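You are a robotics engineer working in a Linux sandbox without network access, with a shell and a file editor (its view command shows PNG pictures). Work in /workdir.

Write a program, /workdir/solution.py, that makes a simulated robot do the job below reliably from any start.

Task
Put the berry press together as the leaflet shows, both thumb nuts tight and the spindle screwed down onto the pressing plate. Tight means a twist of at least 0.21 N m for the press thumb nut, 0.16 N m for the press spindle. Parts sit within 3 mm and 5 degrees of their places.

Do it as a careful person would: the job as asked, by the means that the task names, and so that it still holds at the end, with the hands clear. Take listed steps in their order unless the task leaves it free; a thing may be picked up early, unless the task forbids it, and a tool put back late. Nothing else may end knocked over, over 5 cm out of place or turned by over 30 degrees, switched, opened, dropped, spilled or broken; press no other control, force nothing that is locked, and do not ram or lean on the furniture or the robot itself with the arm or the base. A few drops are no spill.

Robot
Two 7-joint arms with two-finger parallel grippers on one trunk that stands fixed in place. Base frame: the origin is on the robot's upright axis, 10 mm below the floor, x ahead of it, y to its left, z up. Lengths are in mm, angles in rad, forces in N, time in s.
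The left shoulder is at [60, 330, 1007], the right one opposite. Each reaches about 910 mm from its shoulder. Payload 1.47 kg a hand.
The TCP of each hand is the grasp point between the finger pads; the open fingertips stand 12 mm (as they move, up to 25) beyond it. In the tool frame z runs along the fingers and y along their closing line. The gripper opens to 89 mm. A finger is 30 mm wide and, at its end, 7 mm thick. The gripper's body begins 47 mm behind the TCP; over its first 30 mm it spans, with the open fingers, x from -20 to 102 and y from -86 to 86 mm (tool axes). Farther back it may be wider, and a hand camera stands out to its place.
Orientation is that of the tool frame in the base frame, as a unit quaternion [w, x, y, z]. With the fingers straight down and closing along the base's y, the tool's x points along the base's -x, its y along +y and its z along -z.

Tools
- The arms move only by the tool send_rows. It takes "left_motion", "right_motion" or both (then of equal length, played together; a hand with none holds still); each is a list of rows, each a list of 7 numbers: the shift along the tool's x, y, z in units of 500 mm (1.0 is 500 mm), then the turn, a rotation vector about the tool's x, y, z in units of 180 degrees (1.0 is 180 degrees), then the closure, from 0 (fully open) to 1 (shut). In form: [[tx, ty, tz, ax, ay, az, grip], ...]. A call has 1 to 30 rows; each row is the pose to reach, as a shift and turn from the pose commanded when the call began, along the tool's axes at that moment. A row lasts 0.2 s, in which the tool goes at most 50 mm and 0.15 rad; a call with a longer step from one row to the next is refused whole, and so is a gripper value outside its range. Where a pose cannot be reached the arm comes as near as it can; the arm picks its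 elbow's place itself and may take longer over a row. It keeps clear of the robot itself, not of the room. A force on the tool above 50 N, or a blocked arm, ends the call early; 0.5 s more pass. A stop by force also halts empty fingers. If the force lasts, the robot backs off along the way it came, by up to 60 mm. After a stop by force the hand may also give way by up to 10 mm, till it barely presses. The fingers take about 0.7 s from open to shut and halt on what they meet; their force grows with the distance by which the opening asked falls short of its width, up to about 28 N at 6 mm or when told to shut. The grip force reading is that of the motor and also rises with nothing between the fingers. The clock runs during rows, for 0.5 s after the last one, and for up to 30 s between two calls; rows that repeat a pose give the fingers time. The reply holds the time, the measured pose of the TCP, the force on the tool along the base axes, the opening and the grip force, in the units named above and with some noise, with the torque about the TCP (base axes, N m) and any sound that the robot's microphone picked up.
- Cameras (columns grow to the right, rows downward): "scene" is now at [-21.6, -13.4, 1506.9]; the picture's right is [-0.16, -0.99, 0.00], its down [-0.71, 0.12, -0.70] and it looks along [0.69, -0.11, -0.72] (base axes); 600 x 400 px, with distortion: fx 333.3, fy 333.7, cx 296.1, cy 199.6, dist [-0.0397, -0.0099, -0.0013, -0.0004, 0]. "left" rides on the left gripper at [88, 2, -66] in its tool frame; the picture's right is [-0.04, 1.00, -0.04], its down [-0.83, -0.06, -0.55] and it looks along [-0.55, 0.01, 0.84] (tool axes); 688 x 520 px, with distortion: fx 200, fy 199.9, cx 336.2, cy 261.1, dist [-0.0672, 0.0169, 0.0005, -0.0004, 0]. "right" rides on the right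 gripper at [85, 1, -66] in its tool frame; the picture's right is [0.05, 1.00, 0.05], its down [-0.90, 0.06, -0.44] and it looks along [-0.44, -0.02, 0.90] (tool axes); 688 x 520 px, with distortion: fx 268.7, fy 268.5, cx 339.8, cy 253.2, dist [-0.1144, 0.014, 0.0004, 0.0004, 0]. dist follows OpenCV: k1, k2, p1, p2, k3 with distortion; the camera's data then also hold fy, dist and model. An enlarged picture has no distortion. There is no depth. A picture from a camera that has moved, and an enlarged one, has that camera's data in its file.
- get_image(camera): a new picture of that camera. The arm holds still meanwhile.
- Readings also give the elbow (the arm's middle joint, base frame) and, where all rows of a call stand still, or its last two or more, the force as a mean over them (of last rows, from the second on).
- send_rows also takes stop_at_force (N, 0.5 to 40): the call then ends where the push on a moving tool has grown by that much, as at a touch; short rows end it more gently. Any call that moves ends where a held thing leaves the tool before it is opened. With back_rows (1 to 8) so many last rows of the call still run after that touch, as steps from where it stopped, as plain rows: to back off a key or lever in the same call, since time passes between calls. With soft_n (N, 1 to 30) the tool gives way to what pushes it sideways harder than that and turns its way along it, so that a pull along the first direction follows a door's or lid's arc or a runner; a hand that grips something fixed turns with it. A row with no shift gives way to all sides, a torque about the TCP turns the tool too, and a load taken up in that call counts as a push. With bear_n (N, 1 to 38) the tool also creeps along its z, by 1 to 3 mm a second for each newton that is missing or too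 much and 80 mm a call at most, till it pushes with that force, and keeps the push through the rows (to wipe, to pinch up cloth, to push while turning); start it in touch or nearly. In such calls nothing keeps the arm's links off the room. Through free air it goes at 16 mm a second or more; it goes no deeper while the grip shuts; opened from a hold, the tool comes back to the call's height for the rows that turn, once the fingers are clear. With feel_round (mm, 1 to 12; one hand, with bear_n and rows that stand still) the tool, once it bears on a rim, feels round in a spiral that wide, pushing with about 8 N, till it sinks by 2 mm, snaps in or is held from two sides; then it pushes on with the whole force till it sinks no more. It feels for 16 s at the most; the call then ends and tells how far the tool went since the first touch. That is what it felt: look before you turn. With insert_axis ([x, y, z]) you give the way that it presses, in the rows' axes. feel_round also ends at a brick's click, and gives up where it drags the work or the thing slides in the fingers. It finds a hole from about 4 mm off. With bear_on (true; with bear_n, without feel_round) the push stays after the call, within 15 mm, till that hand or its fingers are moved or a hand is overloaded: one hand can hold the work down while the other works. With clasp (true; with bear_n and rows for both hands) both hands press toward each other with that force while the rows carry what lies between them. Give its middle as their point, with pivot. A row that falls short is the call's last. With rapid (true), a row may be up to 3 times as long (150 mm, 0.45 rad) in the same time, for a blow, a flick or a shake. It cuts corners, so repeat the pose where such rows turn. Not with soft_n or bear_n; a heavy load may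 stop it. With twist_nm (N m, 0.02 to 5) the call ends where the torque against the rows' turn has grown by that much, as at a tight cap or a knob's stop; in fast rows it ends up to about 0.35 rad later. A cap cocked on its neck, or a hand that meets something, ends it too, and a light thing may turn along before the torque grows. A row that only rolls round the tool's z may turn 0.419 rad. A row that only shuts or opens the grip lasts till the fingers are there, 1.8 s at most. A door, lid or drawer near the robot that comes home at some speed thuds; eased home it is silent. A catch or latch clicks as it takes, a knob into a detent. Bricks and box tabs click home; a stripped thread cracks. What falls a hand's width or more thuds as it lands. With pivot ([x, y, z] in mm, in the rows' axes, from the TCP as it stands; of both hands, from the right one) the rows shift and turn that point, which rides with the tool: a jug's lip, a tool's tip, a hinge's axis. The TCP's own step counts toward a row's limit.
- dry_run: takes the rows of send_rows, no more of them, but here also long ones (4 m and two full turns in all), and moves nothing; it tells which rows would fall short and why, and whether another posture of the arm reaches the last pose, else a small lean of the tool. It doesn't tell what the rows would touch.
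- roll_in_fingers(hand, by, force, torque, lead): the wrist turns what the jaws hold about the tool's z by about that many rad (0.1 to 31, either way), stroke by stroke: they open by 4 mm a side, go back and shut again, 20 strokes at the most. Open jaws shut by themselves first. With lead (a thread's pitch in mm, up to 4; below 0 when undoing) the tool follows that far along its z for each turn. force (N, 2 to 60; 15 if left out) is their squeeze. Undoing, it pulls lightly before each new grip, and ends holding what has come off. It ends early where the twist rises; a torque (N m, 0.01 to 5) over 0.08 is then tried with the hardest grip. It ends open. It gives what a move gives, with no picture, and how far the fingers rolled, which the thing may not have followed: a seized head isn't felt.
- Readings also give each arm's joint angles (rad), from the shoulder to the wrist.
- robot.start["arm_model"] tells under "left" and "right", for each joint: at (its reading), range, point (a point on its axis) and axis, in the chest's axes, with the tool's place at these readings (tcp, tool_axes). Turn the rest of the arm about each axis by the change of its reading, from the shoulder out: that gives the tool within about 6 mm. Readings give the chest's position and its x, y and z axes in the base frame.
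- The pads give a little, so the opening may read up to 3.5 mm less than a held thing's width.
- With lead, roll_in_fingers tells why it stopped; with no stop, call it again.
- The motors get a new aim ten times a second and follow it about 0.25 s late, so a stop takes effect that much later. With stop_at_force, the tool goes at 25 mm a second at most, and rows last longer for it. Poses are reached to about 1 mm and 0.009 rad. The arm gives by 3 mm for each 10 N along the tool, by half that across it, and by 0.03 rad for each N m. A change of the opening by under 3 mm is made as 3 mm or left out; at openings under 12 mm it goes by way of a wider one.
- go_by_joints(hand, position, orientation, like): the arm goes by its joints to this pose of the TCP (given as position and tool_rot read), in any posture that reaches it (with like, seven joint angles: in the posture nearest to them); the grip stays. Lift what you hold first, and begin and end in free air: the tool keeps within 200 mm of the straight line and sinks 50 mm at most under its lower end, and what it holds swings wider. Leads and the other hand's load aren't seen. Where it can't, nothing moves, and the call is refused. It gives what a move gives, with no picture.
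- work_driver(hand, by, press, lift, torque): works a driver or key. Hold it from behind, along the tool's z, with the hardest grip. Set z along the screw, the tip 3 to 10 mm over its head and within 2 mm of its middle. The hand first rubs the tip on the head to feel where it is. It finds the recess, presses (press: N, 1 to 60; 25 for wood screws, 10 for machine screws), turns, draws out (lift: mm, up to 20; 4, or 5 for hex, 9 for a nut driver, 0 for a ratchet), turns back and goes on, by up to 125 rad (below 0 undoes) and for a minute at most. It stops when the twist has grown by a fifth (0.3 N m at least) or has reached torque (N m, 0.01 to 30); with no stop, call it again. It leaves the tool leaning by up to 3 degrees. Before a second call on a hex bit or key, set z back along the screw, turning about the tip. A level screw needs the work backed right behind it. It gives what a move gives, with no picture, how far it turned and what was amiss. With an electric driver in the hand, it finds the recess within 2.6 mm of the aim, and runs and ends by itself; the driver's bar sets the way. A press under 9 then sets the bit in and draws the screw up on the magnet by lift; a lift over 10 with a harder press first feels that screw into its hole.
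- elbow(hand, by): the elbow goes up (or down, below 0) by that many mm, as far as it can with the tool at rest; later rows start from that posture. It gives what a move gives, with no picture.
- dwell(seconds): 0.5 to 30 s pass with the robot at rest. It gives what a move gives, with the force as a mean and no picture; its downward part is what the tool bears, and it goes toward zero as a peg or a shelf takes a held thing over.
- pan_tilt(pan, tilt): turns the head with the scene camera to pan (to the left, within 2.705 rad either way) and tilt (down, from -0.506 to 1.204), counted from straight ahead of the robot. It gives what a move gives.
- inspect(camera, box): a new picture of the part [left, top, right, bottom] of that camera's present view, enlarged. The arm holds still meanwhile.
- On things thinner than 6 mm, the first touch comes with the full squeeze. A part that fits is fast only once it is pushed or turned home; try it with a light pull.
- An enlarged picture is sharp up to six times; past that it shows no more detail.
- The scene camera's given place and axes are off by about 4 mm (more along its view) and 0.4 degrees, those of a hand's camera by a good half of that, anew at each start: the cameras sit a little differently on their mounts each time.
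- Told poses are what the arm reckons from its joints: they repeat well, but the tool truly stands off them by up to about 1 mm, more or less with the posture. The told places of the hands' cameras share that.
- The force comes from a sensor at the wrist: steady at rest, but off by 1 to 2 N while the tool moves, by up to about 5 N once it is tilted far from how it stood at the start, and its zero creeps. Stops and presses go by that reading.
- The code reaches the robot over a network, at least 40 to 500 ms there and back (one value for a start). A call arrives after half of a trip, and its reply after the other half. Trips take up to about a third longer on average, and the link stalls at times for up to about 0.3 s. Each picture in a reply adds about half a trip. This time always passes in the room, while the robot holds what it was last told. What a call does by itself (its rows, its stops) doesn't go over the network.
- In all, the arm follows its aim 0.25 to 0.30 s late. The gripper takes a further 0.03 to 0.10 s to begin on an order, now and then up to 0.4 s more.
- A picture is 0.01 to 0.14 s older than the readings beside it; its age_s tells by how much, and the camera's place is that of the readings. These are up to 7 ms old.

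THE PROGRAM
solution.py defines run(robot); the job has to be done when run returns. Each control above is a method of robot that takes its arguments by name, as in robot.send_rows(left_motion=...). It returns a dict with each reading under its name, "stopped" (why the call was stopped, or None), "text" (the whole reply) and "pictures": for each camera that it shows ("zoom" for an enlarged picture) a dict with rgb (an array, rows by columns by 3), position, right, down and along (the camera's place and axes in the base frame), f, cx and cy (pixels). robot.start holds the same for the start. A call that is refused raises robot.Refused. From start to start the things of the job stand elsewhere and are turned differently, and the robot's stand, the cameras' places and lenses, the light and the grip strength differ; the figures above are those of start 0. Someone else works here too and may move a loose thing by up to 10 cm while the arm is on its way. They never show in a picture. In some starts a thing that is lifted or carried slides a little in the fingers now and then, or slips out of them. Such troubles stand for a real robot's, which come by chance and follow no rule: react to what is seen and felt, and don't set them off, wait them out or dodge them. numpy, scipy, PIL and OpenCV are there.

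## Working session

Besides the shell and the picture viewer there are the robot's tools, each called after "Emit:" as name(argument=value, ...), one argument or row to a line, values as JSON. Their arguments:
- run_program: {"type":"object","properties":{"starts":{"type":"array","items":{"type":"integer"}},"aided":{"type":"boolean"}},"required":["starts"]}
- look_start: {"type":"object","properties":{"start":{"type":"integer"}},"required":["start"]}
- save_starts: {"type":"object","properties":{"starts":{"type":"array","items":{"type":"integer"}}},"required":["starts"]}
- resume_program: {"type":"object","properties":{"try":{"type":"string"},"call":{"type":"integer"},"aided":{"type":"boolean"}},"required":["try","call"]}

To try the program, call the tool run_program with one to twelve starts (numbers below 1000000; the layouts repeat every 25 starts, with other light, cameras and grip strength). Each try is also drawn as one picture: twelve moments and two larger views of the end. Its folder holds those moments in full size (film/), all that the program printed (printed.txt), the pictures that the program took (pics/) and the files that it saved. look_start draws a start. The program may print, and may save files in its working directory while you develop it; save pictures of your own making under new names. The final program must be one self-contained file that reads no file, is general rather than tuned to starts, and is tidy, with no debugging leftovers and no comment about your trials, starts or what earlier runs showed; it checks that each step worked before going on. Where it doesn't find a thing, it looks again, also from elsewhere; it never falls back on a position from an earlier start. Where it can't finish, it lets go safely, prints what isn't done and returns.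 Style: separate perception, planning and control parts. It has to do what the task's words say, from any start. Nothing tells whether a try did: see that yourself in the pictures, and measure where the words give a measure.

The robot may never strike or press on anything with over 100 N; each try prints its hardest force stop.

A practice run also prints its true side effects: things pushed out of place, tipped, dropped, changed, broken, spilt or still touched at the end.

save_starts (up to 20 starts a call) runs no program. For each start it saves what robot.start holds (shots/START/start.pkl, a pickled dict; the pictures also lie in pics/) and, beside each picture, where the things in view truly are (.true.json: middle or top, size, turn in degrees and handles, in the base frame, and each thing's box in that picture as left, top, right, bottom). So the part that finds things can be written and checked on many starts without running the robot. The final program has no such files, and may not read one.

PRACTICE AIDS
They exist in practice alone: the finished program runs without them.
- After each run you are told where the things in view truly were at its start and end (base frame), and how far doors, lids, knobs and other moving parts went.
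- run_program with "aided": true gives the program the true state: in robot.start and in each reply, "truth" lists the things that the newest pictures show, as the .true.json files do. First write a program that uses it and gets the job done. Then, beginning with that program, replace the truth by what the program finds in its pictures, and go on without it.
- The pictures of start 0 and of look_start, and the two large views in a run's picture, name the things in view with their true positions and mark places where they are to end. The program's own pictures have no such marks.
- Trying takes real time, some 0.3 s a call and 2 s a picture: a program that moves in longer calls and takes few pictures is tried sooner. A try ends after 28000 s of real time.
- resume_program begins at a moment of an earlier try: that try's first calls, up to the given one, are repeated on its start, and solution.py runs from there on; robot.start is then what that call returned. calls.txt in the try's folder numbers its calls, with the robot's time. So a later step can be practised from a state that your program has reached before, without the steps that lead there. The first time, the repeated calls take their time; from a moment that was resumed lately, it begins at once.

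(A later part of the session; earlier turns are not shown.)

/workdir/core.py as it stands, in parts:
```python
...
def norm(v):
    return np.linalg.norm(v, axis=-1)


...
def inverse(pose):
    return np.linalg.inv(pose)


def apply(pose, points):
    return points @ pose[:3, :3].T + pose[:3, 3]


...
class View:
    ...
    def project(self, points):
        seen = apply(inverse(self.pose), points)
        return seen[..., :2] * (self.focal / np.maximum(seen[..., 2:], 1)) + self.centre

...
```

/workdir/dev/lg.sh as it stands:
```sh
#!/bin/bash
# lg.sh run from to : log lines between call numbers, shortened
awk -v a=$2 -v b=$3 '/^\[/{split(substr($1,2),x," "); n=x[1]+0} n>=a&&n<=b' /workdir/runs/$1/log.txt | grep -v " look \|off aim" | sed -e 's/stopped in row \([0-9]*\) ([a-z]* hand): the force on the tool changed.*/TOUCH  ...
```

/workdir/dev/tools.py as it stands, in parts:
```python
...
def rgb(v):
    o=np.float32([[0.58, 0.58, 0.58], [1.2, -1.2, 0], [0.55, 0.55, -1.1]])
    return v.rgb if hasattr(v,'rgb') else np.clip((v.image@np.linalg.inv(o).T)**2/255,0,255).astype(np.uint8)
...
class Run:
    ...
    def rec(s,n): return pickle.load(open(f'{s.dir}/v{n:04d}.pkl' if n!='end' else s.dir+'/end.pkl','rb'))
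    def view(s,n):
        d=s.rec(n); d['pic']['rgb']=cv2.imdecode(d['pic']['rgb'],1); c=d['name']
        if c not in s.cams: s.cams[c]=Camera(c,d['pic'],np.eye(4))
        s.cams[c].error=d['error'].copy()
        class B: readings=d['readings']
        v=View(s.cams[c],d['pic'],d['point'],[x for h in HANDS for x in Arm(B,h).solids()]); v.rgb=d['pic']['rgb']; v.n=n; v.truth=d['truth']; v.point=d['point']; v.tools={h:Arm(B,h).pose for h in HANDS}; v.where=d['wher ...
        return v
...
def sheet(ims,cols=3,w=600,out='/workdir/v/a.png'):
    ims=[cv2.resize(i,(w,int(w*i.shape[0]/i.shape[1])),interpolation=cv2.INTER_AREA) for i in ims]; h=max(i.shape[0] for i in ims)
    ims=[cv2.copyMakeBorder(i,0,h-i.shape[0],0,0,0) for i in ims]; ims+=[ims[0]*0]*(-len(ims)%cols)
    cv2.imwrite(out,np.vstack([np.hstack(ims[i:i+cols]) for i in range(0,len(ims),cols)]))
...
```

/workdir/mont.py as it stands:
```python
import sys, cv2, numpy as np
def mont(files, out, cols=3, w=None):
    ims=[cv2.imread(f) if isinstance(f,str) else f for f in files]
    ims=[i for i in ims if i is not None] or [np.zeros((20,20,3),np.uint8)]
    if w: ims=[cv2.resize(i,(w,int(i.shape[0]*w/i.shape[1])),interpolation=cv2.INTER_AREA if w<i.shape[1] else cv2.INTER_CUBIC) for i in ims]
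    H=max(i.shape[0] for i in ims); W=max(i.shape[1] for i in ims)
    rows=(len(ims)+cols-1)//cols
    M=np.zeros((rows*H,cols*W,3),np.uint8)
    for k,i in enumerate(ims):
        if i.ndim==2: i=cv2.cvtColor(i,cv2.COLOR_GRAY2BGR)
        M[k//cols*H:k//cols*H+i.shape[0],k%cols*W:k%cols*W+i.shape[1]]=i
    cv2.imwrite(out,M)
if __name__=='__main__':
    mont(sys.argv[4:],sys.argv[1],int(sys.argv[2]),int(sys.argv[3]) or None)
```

```bash
cd /workdir; cat src/b_shapes.py
```

```text
# ======================================================================================
# The shapes of the things, at their nominal size
# ======================================================================================

BOARD_TOP, RAIL_TOP, SOCKET_TOP = 12.0, 34.0, 47.0
GROOVES, SOCKET = (0.0, 45.0, 90.0, 135.0), (181.0, 112.5)
SLOT_RADIUS, SLOT_FLOOR, PAN_FLOOR, SPOUT = 59.7, 42.7, 61.6, (-117.0, 0.0, 40.0)
POST_RADIUS, POST_SHOULDER, POST_TOP = 105.0, 169.2, 202.5
SLOT_ANGLES = (22.5 + 45 * np.arange(8)) * DEG
STAVE_LENGTH, HOOP_HEIGHT, HOOP_DEPTH = 100.0, 19.3, 16.0
BEAM_HEIGHT, BUSH_TOP, NUT_HEIGHT, PLATE_HEIGHT = 18.0, 24.0, 16.0, 100.3
KNOB_FOOT, KNOB_TOP = 75.0, 95.0


def line(a, b, step=6.0):
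    """Samples (point, direction) of a straight edge."""
    a, b = np.array(a, float), np.array(b, float)
    count = max(1, round(norm(b - a) / step))
    points = a + (b - a) * ((np.arange(count) + 0.5) / count)[:, None]
    return np.hstack([points, np.tile(unit(b - a), (count, 1))])


def loop(outline, z, step=6.0):
    corners = [(x, y, z) for x, y, *_ in outline]
    return np.vstack([line(a, b, step) for a, b in zip(corners, corners[1:] + corners[:1])])


def oblong(xs, ys):
    return [(xs[0], ys[0]), (xs[1], ys[0]), (xs[1], ys[1]), (xs[0], ys[1])]


def octagon(apothem):
    return apothem / np.cos(22.5 * DEG) * towards(45 * DEG * np.arange(8))


def circle(radius, z, step=6.0, at=(0, 0)):
    out = towards(np.linspace(0, 2 * np.pi, round(2 * np.pi * radius / step), endpoint=False))
    return np.hstack([radius * out + (*at, z), np.cross(Z, out)])


class Shape:
    """A kind of thing in its own frame, whose origin is under its middle when it stands upright.

    edges are samples of its sharp edges; rods are its upright round parts, each given as
    (x, y, radius, low, high, samples), whose outline depends on where they are seen from.
    """

    def __init__(self, edges, rods, solids, step=5.0):
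        self.edges, self.solids = np.vstack(edges), solids
        self.rods = np.array([(x, y, z, radius) for x, y, radius, low, high, count in rods
                              for z in np.linspace(low, high, count)]).reshape(-1, 4)
        self.skin = np.vstack([solid.skin(step) for solid in solids])
        self.bounds = np.column_stack([self.skin.min(0), self.skin.max(0)])
        self.middle = self.bounds.mean(1)
        self.radius = norm(self.skin - self.middle).max()

    def outline(self, eye):
        """The edge samples that the thing doesn't itself hide from the eye."""
        centres, radii = self.rods[:, :3], self.rods[:, 3:]
        to_eye = (eye - centres) * (1, 1, 0)
        cosine = np.minimum(radii / norm(to_eye + 1e-9)[:, None], 1)
        front, side = unit(to_eye) * cosine, np.cross(Z, unit(to_eye)) * np.sqrt(1 - cosine**2)
        rims = np.vstack([centres + radii * (front + side), centres + radii * (front - side)])
        samples = np.vstack([self.edges, np.hstack([rims, np.tile(Z, (len(rims), 1))])])
        hidden = np.any([solid.hides(samples[:, :3], eye, -0.5) for solid in self.solids], 0)
        end_on = abs(dot(unit(eye - samples[:, :3]), samples[:, 3:])) > 0.98
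        return samples[~hidden & ~end_on]


def pan_shape():
    edges = [circle(89.9, 58.5, 10), circle(85.6, 58.5, 10), loop(octagon(52.7), PAN_FLOOR),
             loop(octagon(65.3), 58.7, 18), loop(octagon(70.5), 57.7, 18)]
    for out, side in itertools.product(towards(SLOT_ANGLES), (-1.15, 1.15)):
        edges.append(line(14 * out + side * np.cross(Z, out) + PAN_FLOOR * Z,
                          42 * out + side * np.cross(Z, out) + PAN_FLOOR * Z, 9))
    rods, solids = [], [drum(90, 30, 57.5), Prism(octagon(52.7), 55, PAN_FLOOR), box((-118, -88), (-12, 12), (32, 50))]
    for y in (-POST_RADIUS, POST_RADIUS):
        edges.append(circle(2.95, POST_TOP, 2.3, (0, y)))
        rods += [(0, y, 6.95, 75, 160, 10), (0, y, 3.8, 174, 198, 5)]
        solids += [box((-11, 11), (y * 0.84, y * 1.12), (32, 57.5)), drum(7, 55, POST_SHOULDER, shift(0, y, 0)),
                   drum(3.5, POST_SHOULDER, POST_TOP, shift(0, y, 0), 8)]
    return Shape(edges, rods, solids)


def rack_shape():
    """The board with grooves for the staves and a socket for the spindle; its origin is under the first groove."""
    board = oblong((-25, 225), (-96.5, 153))
    edges = [loop(board, BOARD_TOP - 1, 10), circle(16, SOCKET_TOP, 5, SOCKET), circle(8, SOCKET_TOP, 4, SOCKET)]
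    solids = [Prism(board, 0, BOARD_TOP - 0.5), drum(16, BOARD_TOP, SOCKET_TOP, shift(*SOCKET, 0))]
    for x, side in itertools.product(GROOVES, (-9, 9)):
        rail = oblong((x + side - 3, x + side + 3), (-72, 72))
        edges.append(loop(rail, RAIL_TOP, 16))
        solids.append(Prism(rail, BOARD_TOP, RAIL_TOP))
    return Shape(edges, [], solids)


def leaflet_shape():
    lean = turn(29 * DEG * Y)
    corners = apply(lean, np.array([(0, -213, 2), (0, 213, 2), (0, 213, 307), (0, -213, 307)], float))
    edges = [line(a, b, 12) for a, b in zip(corners, np.roll(corners, -1, 0))]
    return Shape(edges, [], [box((0, 4), (-213, 213), (2, 307), lean)], 12)


def stave_shape():
    section, end = oblong((-20, 20), (-5, 5)), oblong((-18, 18), (-3, 3))
    edges = [loop(end, z, 4) for z in (0, STAVE_LENGTH)] + [loop(section, z, 3) for z in (2.8, STAVE_LENGTH - 2.8)]
    edges += [line((x, y, 5), (x, y, STAVE_LENGTH - 5), 8) for x, y in section]
    return Shape(edges, [], [Prism(section, 2.8, STAVE_LENGTH - 2.8), Prism(end, 0, STAVE_LENGTH)])


def hoop_shape():
    edges = [circle(73.6, HOOP_HEIGHT, 7), circle(55.6, HOOP_HEIGHT, 7)]
    piece = np.vstack([74 * towards(np.array([-15, 0, 15]) * DEG), 57.6 * towards(np.array([15, -15]) * DEG)])
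    return Shape(edges, [], [Prism(piece, 0, HOOP_HEIGHT, turn(k * 30 * DEG * Z)) for k in range(12)])


def plate_shape():
    edges = [circle(51.7, 16), circle(51.7, 2, 12), circle(15.75, PLATE_HEIGHT, 3)]
    return Shape(edges, [(0, 0, 17.8, 25, 90, 10)], [drum(52, 0, 16, sides=24), drum(18, 16, PLATE_HEIGHT - 2)])


def beam_shape():
    bar = oblong((-16, 16), (-122, 122))
    edges = [loop(bar, BEAM_HEIGHT), loop(bar, 0, 12), circle(14.1, BUSH_TOP, 4), circle(9.05, BUSH_TOP, 4)]
    edges += [circle(4.5, BEAM_HEIGHT, 2.3, (0, y)) for y in (-POST_RADIUS, POST_RADIUS)]
    return Shape(edges, [], [Prism(bar, 0, BEAM_HEIGHT), drum(14, BEAM_HEIGHT, BUSH_TOP)])


def nut_shape():
    edges = [circle(14.8, NUT_HEIGHT, 3), circle(4.1, NUT_HEIGHT, 1.6), circle(14.8, 4, 4), circle(7, 0, 2), circle(4.1, 0, 2)]
    return Shape(edges, [(0, 0, 15, 7, 13, 2)], [drum(15, 4, NUT_HEIGHT), drum(7, 0, 4)])


def spindle_shape():
    angles = np.linspace(0, 2 * np.pi, 36, endpoint=False)
    lobes = (23.45 + 1.7 * np.cos(6 * angles))[:, None] * towards(angles)
    rings = [(0.9, KNOB_FOOT), (1, KNOB_FOOT + 2.5), (1, KNOB_TOP - 3), (0.855, KNOB_TOP)]
    edges = [loop(share * lobes, z) for share, z in rings] + [circle(4.5, 0.5, 2)]
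    rods = [(0, 0, 6.65, 14, 70, 24), (0, 0, 5.6, 3, 8, 4)] + [(x, y, 7, 80, 89, 2) for x, y, _ in 18.1 * towards(angles[::6])]
    knob = [Prism(lobes[::6], KNOB_FOOT + 2.5, KNOB_TOP - 3), Prism(0.86 * lobes[::6], KNOB_FOOT, KNOB_TOP)]
    return Shape(edges, rods, [drum(5.6, 0, KNOB_FOOT)] + knob)


PARTS = ("stave", "hoop", "plate", "beam", "nut", "spindle")  # in the leaflet's order
SHAPES = {"pan": pan_shape(), "rack": rack_shape(), "leaflet": leaflet_shape(), "stave": stave_shape(),
          "hoop": hoop_shape(), "plate": plate_shape(), "beam": beam_shape(), "nut": nut_shape(),
          "spindle": spindle_shape()}


class Thing:
    """A thing in the room: its kind, its pose, and its size as a share of the nominal one."""

    def __init__(self, kind, pose, size):
        self.kind, self.shape, self.pose, self.size = kind, SHAPES[kind], pose, size
        self.match, self.seen = 0.0, 0  # the share of its edge samples that were last found, and how many were in view

    def at(self, pose):
        return Thing(self.kind, pose, self.size)

    def world(self, points):
        return apply(self.pose, self.size * np.asarray(points, float))

    def local(self, points):
        return (points - origin(self.pose)) @ self.pose[:3, :3] / self.size

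    @property
    def middle(self):
        return self.world(self.shape.middle)

    @property
    def skin(self):
        return self.world(self.shape.skin)

    def outline(self, eye):
        samples = self.shape.outline(self.local(eye))
        return self.world(samples[:, :3]), samples[:, 3:] @ self.pose[:3, :3].T

    def distance(self, points):
        local = self.local(points)
        return self.size * np.min([solid.distance(local) for solid in self.shape.solids], 0)

    def hides(self, points, eye):
        hidden = norm(np.cross(self.middle - points, unit(eye - points))) < self.size * self.shape.radius
        if hidden.any():
            near, eye = self.local(points[hidden]), self.local(eye)
            hidden[hidden] = np.any([solid.hides(near, eye, -0.3) for solid in self.shape.solids], 0)
        return hidden


def twins(thing):
    """The turns of a thing about its middle that leave it looking the same."""
    count = 2 if thing.kind in ("stave", "beam") else 32
    flips = [np.eye(4), turn(np.pi * X)] if thing.kind == "stave" else [np.eye(4)]
    middle = thing.size * thing.shape.middle[2] * Z
    return np.array([shift(middle) @ flip @ turn(k * 2 * np.pi / count * Z) @ shift(-middle) for flip in flips for k in range(count)])


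def lean_of(thing):
    """How far the thing is from standing the right way up."""
    return angle_between(axis(thing.pose @ twins(thing), 2), Z).min()


class Seat:
    """A place on a base thing that takes another from above; the last so many mm of the way in are narrow."""

    def __init__(self, base, nominal, depth):
        self.base, self.nominal, self.depth = base, nominal, depth * base.size

    @property
    def pose(self):
        return self.base.pose @ shift(origin(self.nominal) * (self.base.size - 1)) @ self.nominal


class Scene:
    """What is known of the table and of the things on it."""

    def __init__(self):
        self.things = []
        self.fitted = {}  # the things that are in their places in the press, with their poses in the pan's frame
        self.table, self.size = 740.0, 0.96
        self.table_edge = None
        self.ghosts = []  # things that were seen, but that the fingers didn't find
        self.setbacks = collections.Counter()  # how often a (kind, hand, tilt of the grasp) has gone wrong

    def all(self, kind):
        return [thing for thing in self.things if thing.kind == kind]

    def one(self, kind):
        return self.all(kind)[0]

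    def lacks(self, kind):
        """How many things of this kind are still to be found."""
        return {"stave": len(SLOT_ANGLES), "nut": 2}.get(kind, 1) - len(self.all(kind))

    def without(self, *things):
        return [thing for thing in self.things if thing not in things]

    def loose(self, *kinds):
        """The parts, of these kinds or of any, that aren't in the press yet."""
        return [thing for thing in self.things if thing.kind in (kinds or PARTS) and thing not in self.fitted]

    def forget(self, *things):
        self.things = self.without(*things)
        self.fitted = {thing: pose for thing, pose in self.fitted.items() if thing in self.things}

    def note_fitted(self, thing):
        self.fitted[thing] = inverse(self.one("pan").pose) @ thing.pose

    def note_if_seated(self, thing):
        for seat in self.free_seats(thing.kind):
            offset = thing.middle - thing.at(seat.pose).middle
            if norm(offset[:2]) < 3 and -25 < offset[2] < 3 and lean_of(thing) < 5 * DEG:
                self.note_fitted(thing)

    def follow_pan(self):
        for thing, pose in self.fitted.items():
            thing.pose = self.one("pan").pose @ pose

    def seats(self, kind):
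        """Where the leaflet puts the things of this kind; a nut and the spindle before they are screwed down."""
        pan, basket_top = self.one("pan"), SLOT_FLOOR + STAVE_LENGTH
        if kind == "stave":
            slot = shift(SLOT_RADIUS, 0, SLOT_FLOOR) @ turn(np.pi / 2 * Z)
            return [Seat(pan, turn(angle * Z) @ slot, PAN_FLOOR - SLOT_FLOOR) for angle in SLOT_ANGLES]
        if kind == "nut":
            return [Seat(pan, shift(0, y, POST_TOP - 4.6), 4.6) for y in (-POST_RADIUS, POST_RADIUS)]
        if kind == "spindle":
            return [Seat(beam, shift(0, 0, BUSH_TOP - 10.7), 10.7) for beam in self.all("beam") if beam in self.fitted]
        foot, rim = {"hoop": (basket_top - HOOP_DEPTH, basket_top), "beam": (POST_SHOULDER, POST_TOP),
                     "plate": (PAN_FLOOR, basket_top - HOOP_DEPTH + HOOP_HEIGHT)}[kind]
        return [Seat(pan, shift(0, 0, foot), rim - foot)]

    def free_seats(self, kind):
        taken = [thing.middle for thing in self.fitted if thing.kind == kind]
        return [seat for seat in self.seats(kind) if all(norm((origin(seat.pose) - middle)[:2]) > 12 for middle in taken)]

    def depth_on_table(self, points):
        """How far the points lie behind the table's front edge."""
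        if self.table_edge is None:
            return np.full(np.shape(points)[:-1], np.inf)
        return dot(points - origin(self.table_edge), axis(self.table_edge, 0))


SHOULDER = {"left": np.array([60.0, 330, 1007]), "right": np.array([60.0, -330, 1007])}
UPPER_ARM, FOREARM, FOREARM_BEND, WRIST_OFFSET, HAND_LENGTH = 297.7, 351.2, 12.75 * DEG, 76.0, 247.0
WIDEST = 89.0


def fingertips(gap):
    """How far the fingertips stand beyond the TCP at this opening."""
    return np.sqrt(55**2 - (gap / 2 - 9) ** 2) - 30


def hand_boxes(gap):
    """The hand as boxes ((x range), (y range), (z range)) in the tool frame."""
    face, tip = gap / 2, fingertips(gap)
    finger = [((-15, 15), (face, face + 7), (tip - 40, tip)), ((-9, 9), (face, face + 14), (tip - 40, tip - 8)),
              ((-14, 14), (face, face + 18), (-47, tip - 36)), ((-8, 8), (face, face + 32), (-60, tip - 46)),
              ((-8, 8), (face, 54 + 0.74 * face), (-88, tip - 59))]
    body = [((-23, 28), (-53, 53), (-75, -46)), ((-31, 33), (-53, 53), (-110, -75)), ((-38, 38), (-55, 55), (-185, -110)),
            ((-48, 48), (-48, 48), (-290, -185)), ((-56, -30), (-20, 20), (-132, -86))]
    camera = [((72, 109), (-15, 15), (-98, -63)), ((30, 80), (-6, 6), (-127, -88))]
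    return np.array(finger + [(xs, (-ys[1], -ys[0]), zs) for xs, ys, zs in finger] + body + camera, float)
```

```bash
cd /workdir; for s in 25 26 28 30 31 35 36 12; do echo "== $s"; grep -n "PRINT\|DROP" runs/024_start$s/log.txt | cut -c1-130; done
```

```text
== 25
250:[146 265s] DROP stave 2 16 [633.5 187.1 894.6]
251:[146 265s] PRINT test drop stave 2/16; looking again
336:[172 334s] PRINT the stave isn't where it should be; looking again
567:[307 555s] DROP stave 7 11 [605.2 113.8 858.6]
568:[307 555s] PRINT test drop stave 7/11; looking again
811:[414 769s] PRINT SKIP no hand can bring the stave to its place
867:[455 832s] DROP plate 3 19 [ 762.  -319.6  922.4]
868:[455 832s] PRINT test drop plate 3/19; looking again
1015:[540 972s] DROP nut 1 19 [591.1 274.4 826.6]
1016:[540 972s] PRINT test drop nut 1/19; looking again
1221:[647 1186s] PRINT The press is together, with the nuts and the spindle tight.
1224:[648 1186s] PRINT real 1484s cpu 168s
== 26
211:[121 252s] DROP stave 2 26 [649.7 211.3 872.4]
212:[121 252s] PRINT test drop stave 2/26; looking again
502:[293 531s] DROP stave 1 21 [591.2 221.9 847.1]
503:[293 531s] PRINT test drop stave 1/21; looking again
786:[398 757s] PRINT SKIP no hand can bring the stave to its place
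899:[473 888s] DROP beam 6 29 [ 639.1 -433.2  959. ]
900:[473 888s] PRINT test drop beam 6/29; looking again
1051:[553 1027s] DROP nut 6 20 [632.1 364.8 930.2]
1052:[553 1027s] PRINT test drop nut 6/20; looking again
1198:[627 1163s] PRINT The press is together, with the nuts and the spindle tight.
1201:[628 1163s] PRINT real 1367s cpu 136s
== 28
243:[142 291s] DROP stave 24 32 [ 565.1 -206.4 1008.1]
244:[142 291s] PRINT test drop stave 24/32; looking again
415:[227 465s] PRINT the right arm was stopped: stopped in row 3 (right hand): the force on the tool changed by as much as was ask
545:[296 592s] PRINT the left arm was stopped: stopped in row 3 (left hand): the force on the tool changed by as much as was asked
661:[349 708s] PRINT the left arm was stopped: the arm fell short; looking again
757:[389 792s] DROP stave 1 23 [685.3  76.7 847.8]
758:[389 792s] PRINT test drop stave 1/23; looking again
878:[437 892s] PRINT the stave isn't where it should be; looking again
1222:[559 1186s] PRINT SKIP no hand can bring the stave to its place
1285:[601 1263s] DROP plate 8 19 [ 654.6 -407.6 1011.7]
1286:[601 1263s] PRINT test drop plate 8/19; looking again
1645:[709 1761s] PRINT SKIP no hand can bring the plate to its place
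1779:[786 1959s] DROP nut 2 27 [576.3 249.7 824.6]
1780:[786 1959s] PRINT test drop nut 2/27; looking again
1941:[866 2133s] PRINT The press is together, with the nuts and the spindle tight.
1944:[867 2133s] PRINT real 2687s cpu 715s
== 30
182:[99 236s] DROP stave 3 14 [643.2  65.  912.8]
183:[99 236s] PRINT test drop stave 3/14; looking again
456:[259 537s] DROP stave 5 20 [582.7  -2.9 951.6]
457:[259 537s] PRINT test drop stave 5/20; looking again
823:[487 952s] DROP nut 1 25 [619.8 230.6 804.2]
824:[487 952s] PRINT test drop nut 1/25; looking again
1063:[619 1255s] PRINT SKIP no hand can bring the nut to its place
1095:[644 1329s] DROP spindle 2 29 [827.3 180.2 840.3]
1096:[644 1329s] PRINT test drop spindle 2/29; looking again
1153:[669 1409s] PRINT the left arm was stopped: it has no clear way; looking again
1330:[758 1611s] PRINT The press is together, with the nuts and the spindle tight.
1333:[759 1611s] PRINT real 1889s cpu 209s
== 31
246:[147 304s] DROP stave 8 11 [679.6 -26.  889.2]
247:[147 304s] PRINT test drop stave 8/11; looking again
596:[317 633s] PRINT SKIP no hand can bring the stave to its place
631:[342 690s] DROP hoop 2 30 [ 729.9 -517.1  848.5]
632:[342 690s] PRINT test drop hoop 2/30; looking again
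860:[472 928s] DROP nut 3 31 [678.  304.2 863.2]
861:[472 928s] PRINT test drop nut 3/31; looking again
1042:[551 1085s] PRINT The press is together, with the nuts and the spindle tight.
1045:[552 1085s] PRINT real 1278s cpu 122s
== 35
274:[148 290s] DROP stave 2 20 [548.6 251.2 875.4]
275:[148 290s] PRINT test drop stave 2/20; looking again
490:[272 487s] DROP stave 3 38 [525.2  68.9 868.4]
491:[272 487s] PRINT test drop stave 3/38; looking again
732:[370 688s] PRINT SKIP no hand can bring the stave to its place
798:[413 753s] DROP plate 3 18 [ 708.1 -268.4  905. ]
799:[413 753s] PRINT test drop plate 3/18; looking again
944:[491 878s] DROP nut 3 25 [537.3 383.4 856.4]
945:[491 878s] PRINT test drop nut 3/25; looking again
1027:[523 955s] PRINT the nut slipped out of the left hand; looking again
1223:[622 1202s] PRINT the nut isn't where it should be; looking again
1392:[688 1412s] PRINT SKIP no hand can bring the nut to its place
1467:[728 1495s] PRINT The press is together, with the nuts and the spindle tight.
1470:[729 1495s] PRINT real 1873s cpu 362s
== 36
277:[160 305s] DROP stave 2 23 [704.9  31.  881.6]
278:[160 305s] PRINT test drop stave 2/23; looking again
497:[284 507s] DROP stave 22 23 [ 589.2 -286.5  901.8]
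498:[284 507s] PRINT test drop stave 22/23; looking again
640:[355 646s] PRINT the right arm was stopped: the arm fell short; looking again
748:[407 759s] PRINT the right arm was stopped: the arm fell short; looking again
1002:[486 955s] PRINT the fingers didn't close on the stave; looking again
1094:[519 1027s] PRINT the fingers didn't close on the stave; looking again
1182:[553 1105s] PRINT the fingers didn't close on the stave; looking again
1385:[620 1264s] PRINT SKIP no hand can bring the stave to its place
1548:[737 1453s] DROP nut 3 16 [656.9  88.5 879. ]
1549:[737 1453s] PRINT test drop nut 3/16; looking again
1673:[784 1578s] PRINT SKIP no hand can bring the nut to its place
1706:[811 1644s] DROP spindle 1 26 [641.1 229.4 814.8]
1707:[811 1644s] PRINT test drop spindle 1/26; looking again
1834:[875 1776s] PRINT The press is together, with the nuts and the spindle tight.
1837:[876 1776s] PRINT real 2088s cpu 291s
== 12
194:[113 229s] DROP stave 3 27 [629.4  64.  899.7]
195:[113 229s] PRINT test drop stave 3/27; looking again
437:[246 453s] DROP stave 2 30 [619.9 -14.8 873.8]
438:[246 453s] PRINT test drop stave 2/30; looking again
705:[402 698s] DROP plate 3 18 [ 675.3 -465.5  905.5]
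706:[402 698s] PRINT test drop plate 3/18; looking again
860:[486 841s] DROP nut 17 27 [682.   20.1 960.8]
861:[486 841s] PRINT test drop nut 17/27; looking again
1021:[569 1008s] PRINT SKIP no hand can bring the nut to its place
1103:[614 1088s] PRINT The press is together, with the nuts and the spindle tight.
1106:[615 1088s] PRINT real 1282s cpu 101s
```

```bash
cd /workdir; cat dev/recorder.py; cat dev/show.py
```

```text
# ---------------------------------------------------------------- dev recorder
import pickle, time, traceback, sys
np.set_printoptions(precision=1, suppress=True, linewidth=220)
NAMES = dict(pan='press pan', stave='basket stave', hoop='basket hoop', plate='pressing plate', beam='press beam', nut='press thumb nut', spindle='press spindle', rack='stave board')
class R: n = 0; body = None; scene = None; truth = []; t0 = time.time(); log = None
def P(*a):
    print(f"[{R.n} {R.body.readings['time'] if R.body else 0:.0f}s]", *a, file=R.log, flush=True)
def desc(t):
    s = f"{t.kind} {t.middle} yaw {np.degrees(heading(axis(t.pose,0))):.1f} tilt {np.degrees(angle_between(axis(t.pose,2),Z)):.1f} s {t.size:.3f} m {t.match:.2f}/{t.seen}"
    c = [x for x in R.truth if x['name'] == NAMES.get(t.kind)]
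    if c:
        x = min(c, key=lambda x: norm(x['centre'] - t.middle)); s += f" | err {t.middle - x['centre']} true yaw {x['yaw']} tilt {x['tilt']}"
    return s
_print = print
def print(*a, **k):
    _print(*a, **k)
    if 'file' not in k and R.log: P('PRINT', *a)
def where():
    return '>'.join(f.name for f in traceback.extract_stack() if f.name not in ('w', '_look', '_call', 'where', '<listcomp>', 'run', '<module>', '_run_code', '_run_module_as_main'))[-50:]
_call0 = Body.call
def _call(self, control, **a):
    R.body = self
    r = _call0(self, control, **a); R.n += 1; R.last = r
    if r.get('truth'): R.truth = r['truth']['things'] if isinstance(r['truth'], dict) else r['truth']
    if control != 'inspect':
        h = a.get('hand') or ('left' if 'left_motion' in a else 'right')
        P('   ', control, h, len(a.get(h + '_motion', [])), {k: v for k, v in a.items() if 'motion' not in k and k != 'hand'} or '', r[h + '_position'], 'F', r[h + '_wrist_force'], 'gap', r[h + '_finger_gap'],
          'j567', r[h + '_joint angles'][4:], r.get('fingers rolled', ''), r['stopped'] or '', [l[:200] for l in r['text'].split('\n') if not l.startswith(('time', 'left_', 'right_', 'chest', 'head', 'left joints', 'right joints', 'fingers', 'strokes')) and l and not (r['stopped'] and r['stopped'] in l)] or '')
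    return r
Body.call = _call
_send0 = Arm.send
def w(self, poses, **k):
    r = _send0(self, poses, **k); e = origin(self.pose - self.aim)
    if norm(e) > 2: P('      off aim', e, np.degrees(rotation_vector(self.pose @ inverse(self.aim))))
    return r
Arm.send = w
_look0 = Body.look
def _look(self, name, point, radius):
    v = _look0(self, name, point, radius); v.n = R.n
    pic = dict(R.last['pictures']['zoom']); pic['rgb'] = cv2.imencode('.png', pic['rgb'])[1]
    pickle.dump(dict(name=name, pic=pic, point=point, radius=radius, error=self.cameras[name].error, truth=R.truth, where=where(),
                     readings={k: x for k, x in self.readings.items() if k not in ('pictures', 'truth', 'arm_model')},
                     things=[(t.kind, t.pose, t.size) for t in R.scene.things], table=R.scene.table, size=R.scene.size, edge=R.scene.table_edge), open(f'v{R.n:04d}.pkl', 'wb'))
    P('   look', name, np.array(point), radius, where())
    return v
Body.look = _look
def logged(name, show):
    f = globals()[name]
    def w(*a, **k):
        R.depth = getattr(R, 'depth', 0) + 1; t = time.process_time()
        try: r = f(*a, **k)
        finally: R.depth -= 1
        if not R.depth: P(name, f'{time.process_time() - t:.1f}s', show(r, *a, **k))
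        return r
    globals()[name] = w
many = lambda ts: ''.join('\n        ' + desc(t) for t in ts)
logged('search', lambda r, v, sc, kind, *a, **k: f'{kind} {[x.n for x in v]}' + many(r))
logged('glimpse_pan', lambda r, *a: many(r))
logged('size_up_pan', lambda r, *a: many([r]))
logged('fit', lambda r, v, plays, *a, **k: f'{[x.n for x in v]}' + many(plays) + (''.join(f'\n        cam {c.name} {c.error[:3]} {c.error[3:]*1000}' for c in R.body.cameras.values()) if k.get('calibrate') else ''))
logged('refit', lambda r, v, t, plays, *a, **k: f'{[x.n for x in v]}' + many(plays))
logged('find_table_edge', lambda r, *a: f'{origin(r[0])} {np.degrees(heading(axis(r[0],0))):.1f} {r[1]:.2f}')
logged('pan_goal', lambda r, *a: str(r))
logged('plan_move', lambda r, t, *a, **k: desc(t) + (f' -> {r.hand} tilt {r.grasp.tilt} w {r.grasp.width:.0f} goal {origin(r.seat.pose)} on {r.seat.base.kind}' if r else ' NONE'))
_scene0 = Scene.__init__
def _scene(self): _scene0(self); R.scene = self
Scene.__init__ = _scene
_run0 = run
def run(robot):
    R.log = open('log.txt', 'w')
    try: _run0(robot)
    except BaseException: P(traceback.format_exc()); print(traceback.format_exc()[-200:])
    try: R.body.look('scene', R.scene.one('pan').middle, 160); P('END', [(t['name'][-5:], t['centre'], t['yaw'], t['tilt']) for t in R.truth])
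    except Exception: pass
    pickle.dump(dict(things=[(t.kind, t.pose, t.size) for t in R.scene.things], table=R.scene.table, size=R.scene.size, edge=R.scene.table_edge, errors={n: c.error for n, c in R.body.cameras.items()}), open('end.pkl', 'wb'))
    print(f'real {time.time() - R.t0:.0f}s cpu {time.process_time():.0f}s')
# show.py run kind n... : crops round the thing of this kind nearest the view's point, with the scene as it was after (next record)
from tools import *
r=Run(sys.argv[1]); kind=sys.argv[2]; ims=[]
ns=[int(a) for a in sys.argv[3:] if a.isdigit()]
for n in ns:
    v=r.view(n); sc=r.scene(n)
    ts=sorted(sc.all(kind),key=lambda t:norm(t.middle-v.point))[:1] if kind!='all' else sc.things
    im=draw(v,ts if 'raw' not in sys.argv else [],sc.things,1); cv2.putText(im,f'{n} {v.camera.name}',(5,18),0,.6,(255,255,0),2); ims.append(cv2.resize(im,(640,int(640*im.shape[0]/im.shape[1]))))
ims=[cv2.copyMakeBorder(i,0,484-i.shape[0],0,0,0) for i in ims]; ims+=[ims[0]*0]*(-len(ims)%3)
cv2.imwrite('/workdir/v/a.png',np.vstack([np.hstack(ims[i:i+3]) for i in range(0,len(ims),3)]))
```

```bash
cd /workdir; for p in "25 307 414" "26 293 398" "31 147 317" "35 272 370" ; do set -- $p; echo "== $1"; dev/lg.sh 024_start$1 $2 $3 | grep "plan_move" | grep NONE | head -3 | cut -c1-190; done; for p in "30 487 619" "35 491 688" "36 737 784" "12 486 569" "28 601 709" "28 389 559" "36 284 620"; do set -- $p; echo "== $1"; dev/lg.sh 024_start$1 $2 $3 | grep "plan_move" | grep NONE| head -4 | cut -c1-190; done
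```

```text
== 25
[384 691s] plan_move 1.9s stave [605.3 58.1 781.2] yaw -167.0 tilt 90.2 s 0.990 m 0.59/355 | err [ 0.3 -0.9 -0.8] true yaw 149.0 tilt 90 NONE
[396 719s] plan_move 1.8s stave [605.1 58.4 781.1] yaw -153.3 tilt 89.4 s 0.990 m 0.61/332 | err [ 0.1 -0.6 -0.9] true yaw 149.0 tilt 90 NONE
[405 744s] plan_move 1.9s stave [604.7 58.3 781.2] yaw -122.9 tilt 89.6 s 0.990 m 0.59/336 | err [-0.3 -0.7 -0.8] true yaw 149.0 tilt 90 NONE
== 26
[389 739s] plan_move 0.5s stave [919.4 401.5 778.8] yaw -88.7 tilt 0.0 s 0.928 m 0.48/346 | err [349.4 181.5 -7.2] true yaw 93.0 tilt 32 NONE
[398 757s] plan_move 1.7s stave [919.7 428.8 753.6] yaw -178.5 tilt 90.3 s 0.928 m 0.49/414 | err [349.7 208.8 -32.4] true yaw 93.0 tilt 32 NONE
== 31
[287 546s] plan_move 2.0s stave [708.3 41. 760. ] yaw 2.6 tilt 112.5 s 0.924 m 0.73/386 | err [ 0.3 -0. -0. ] true yaw 2.0 tilt 67 NONE
[299 578s] plan_move 2.0s stave [708.2 41. 759.8] yaw -177.4 tilt 67.5 s 0.924 m 0.74/410 | err [ 0.2 -0. -0.2] true yaw 2.0 tilt 67 NONE
[308 605s] plan_move 2.1s stave [708.2 41. 760.1] yaw 2.6 tilt 112.5 s 0.924 m 0.73/410 | err [ 0.2 -0. 0.1] true yaw 2.0 tilt 67 NONE
== 35
[294 532s] plan_move 1.6s stave [527.7 35.7 745.4] yaw 146.2 tilt 89.8 s 0.924 m 0.56/405 | err [-0.3 -0.3 0.4] true yaw -34.0 tilt 90 NONE
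[340 611s] plan_move 1.9s stave [527.7 35.7 745.4] yaw 146.2 tilt 89.8 s 0.924 m 0.56/405 | err [-0.3 -0.3 0.4] true yaw -34.0 tilt 90 NONE
[352 638s] plan_move 2.0s stave [527.5 35.3 745.1] yaw -33.8 tilt 90.2 s 0.924 m 0.61/385 | err [-0.5 -0.7 0.1] true yaw -34.0 tilt 90 NONE
== 30
[592 1161s] plan_move 1.4s nut [632. 15.3 785.5] yaw 164.7 tilt 90.2 s 0.938 m 0.63/157 | err [-0. -1.7 0.5] true yaw -14.0 tilt 90 NONE
[601 1181s] plan_move 1.4s nut [631.3 16.2 786. ] yaw -109.3 tilt 89.9 s 0.938 m 0.69/315 | err [-0.7 -0.8 1. ] true yaw -14.0 tilt 90 NONE
[610 1218s] plan_move 1.4s nut [631. 16.6 785.1] yaw -96.0 tilt 90.0 s 0.938 m 0.71/311 | err [-1. -0.4 0.1] true yaw -14.0 tilt 90 NONE
[619 1255s] plan_move 1.4s nut [630.9 16.3 785. ] yaw -105.4 tilt 89.9 s 0.938 m 0.70/315 | err [-1.1 -0.7 -0. ] true yaw -14.0 tilt 90 NONE
== 35
[589 1071s] plan_move 1.4s nut [587.7 200.8 784.1] yaw -4.6 tilt 90.0 s 0.924 m 0.61/219 | err [-0.3 -0.2 0.1] true yaw -4.0 tilt 90 NONE
[589 1071s] plan_move 1.3s nut [536.3 367.3 753.2] yaw 88.8 tilt 91.1 s 0.924 m 0.67/288 | err [ 0.3 -0.7 0.2] true yaw -6.0 tilt 90 NONE
[599 1090s] plan_move 1.2s nut [536.2 367.3 753.8] yaw -89.7 tilt 89.8 s 0.924 m 0.70/314 | err [ 0.2 -0.7 0.8] true yaw -6.0 tilt 90 NONE
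[643 1242s] plan_move 1.4s nut [587.1 200.2 784.8] yaw -92.7 tilt 89.8 s 0.924 m 0.64/299 | err [-0.9 -0.8 0.8] true yaw -4.0 tilt 90 NONE
== 36
[757 1489s] plan_move 2.2s nut [695. 76.7 758.5] yaw -0.0 tilt 179.0 s 0.957 m 0.66/309 | err [ 0. 0.7 -0.5] true yaw -42.0 tilt 180 NONE
[766 1518s] plan_move 2.2s nut [694.7 76.7 758.1] yaw -0.0 tilt 179.4 s 0.957 m 0.65/305 | err [-0.3 0.7 -0.9] true yaw -42.0 tilt 180 NONE
[775 1548s] plan_move 2.2s nut [694.7 76.9 758.6] yaw -0.0 tilt 179.3 s 0.957 m 0.65/306 | err [-0.3 0.9 -0.4] true yaw -42.0 tilt 180 NONE
[784 1578s] plan_move 2.2s nut [694.6 76.7 758.4] yaw -0.0 tilt 179.6 s 0.957 m 0.67/306 | err [-0.4 0.7 -0.6] true yaw -42.0 tilt 180 NONE
== 12
[529 916s] plan_move 1.0s nut [727. -23.6 758.4] yaw -9.7 tilt 18.9 s 0.930 m 0.83/225 | err [-2. 0.4 0.4] true yaw 62.0 tilt 16 NONE
[546 949s] plan_move 1.1s nut [727.5 -23.5 757.4] yaw 18.4 tilt 17.8 s 0.930 m 0.79/229 | err [-1.5 0.5 -0.6] true yaw 62.0 tilt 16 NONE
[555 972s] plan_move 1.0s nut [727.5 -23.2 757.5] yaw -9.6 tilt 17.9 s 0.930 m 0.80/228 | err [-1.5 0.8 -0.5] true yaw 62.0 tilt 16 NONE
[569 1008s] plan_move 1.3s nut [727.6 -23.2 757.2] yaw -9.6 tilt 18.3 s 0.930 m 0.78/230 | err [-1.4 0.8 -0.8] true yaw 62.0 tilt 16 NONE
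== 28
[709 1761s] plan_move 0.2s plate [ 879.4 -225.2 764. ] yaw 58.2 tilt 111.8 s 0.984 m 0.74/365 | err [ 0.4 0.8 -0. ] true yaw -107.0 tilt 112 NONE
== 28
[432 879s] plan_move 0.4s stave [593. -8.9 791.9] yaw -91.3 tilt 0.0 s 0.984 m 0.74/257 | err [ 0. 0.1 -0.1] true yaw 89.0 tilt 0 NONE
[481 972s] plan_move 1.7s stave [684.1 10.6 762. ] yaw -1.8 tilt 90.0 s 0.984 m 0.51/275 | err [ 2.1 -0.4 -0. ] true yaw -34.0 tilt 90 NONE
[481 972s] plan_move 1.5s stave [ 517.4 -242. 795.7] yaw -22.1 tilt 89.9 s 0.984 m 0.71/374 | err [ 0.4 0. -0.3] true yaw 158.0 tilt 90 NONE
[491 994s] plan_move 1.9s stave [ 517.2 -241.8 796.2] yaw 157.9 tilt 90.2 s 0.984 m 0.73/401 | err [0.2 0.2 0.2] true yaw 158.0 tilt 90 NONE
== 36
[436 816s] plan_move 1.7s stave [566.3 -23.2 769.8] yaw 174.5 tilt 90.1 s 0.957 m 0.51/292 | err [-0.7 -0.2 -1.2] true yaw 170.0 tilt 90 NONE
[477 930s] plan_move 1.8s stave [874. 28.5 779.3] yaw -176.6 tilt 92.1 s 0.957 m 0.50/374 | err [307. 51.5 8.3] true yaw 170.0 tilt 90 NONE
[573 1141s] plan_move 2.3s stave [874. 28.5 779.3] yaw -176.6 tilt 92.1 s 0.957 m 0.50/374 | err [307. 51.5 8.3] true yaw 170.0 tilt 90 NONE
[588 1182s] plan_move 0.6s stave [900.7 155.4 787.1] yaw 83.0 tilt 0.0 s 0.957 m 0.49/394 | err [333.7 178.4 16.1] true yaw 170.0 tilt 90 NONE
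```

```bash
cd /workdir/dev; cat > q1.py <<'E'
from tools import *
cases=[(25,414,'stave',(605,59,782)),(26,398,'stave',(570,220,786)),(28,559,'stave',(517,-241,796)),(28,559,'stave',(682,11,762)),(31,317,'stave',(708,41,760)),(35,370,'stave',(528,36,745)),(36,620,'stave',(567,-23,771)),(30,619,'nut',(632,17,785)),(35,688,'nut',(588,201,784)),(35,688,'nut',(536,368,753)),(36,784,'nut',(695,76,759)),(12,569,'nut',(729,-24,758))]
ims=[]
for s,n,kind,p in cases:
    r=Run(f'024_start{s}'); p=np.array(p,float)
    best=None
    for k in [k for k in r.ns if n-60<k<=n][::-1]:
        d=r.rec(k)
        if d['name']=='scene': continue
        dd=norm((d['point']-p)[:2])
        if best is None or dd<best[0]-5: best=(dd,k)
    v=r.view(best[1]); u=v.project(p); h=int(100*v.focal/apply(inverse(v.pose),p)[2])
    im=cv2.getRectSubPix(v.rgb[...,::-1].copy(),(2*h,2*h),tuple(map(float,u))); im=cv2.resize(im,(400,400)); cv2.putText(im,f'{s} {kind} {best[1]}',(5,18),0,.6,(255,255,0),2); ims.append(im)
sheet(ims,4,400)
E
python3 q1.py
```

```text
(no output)
```

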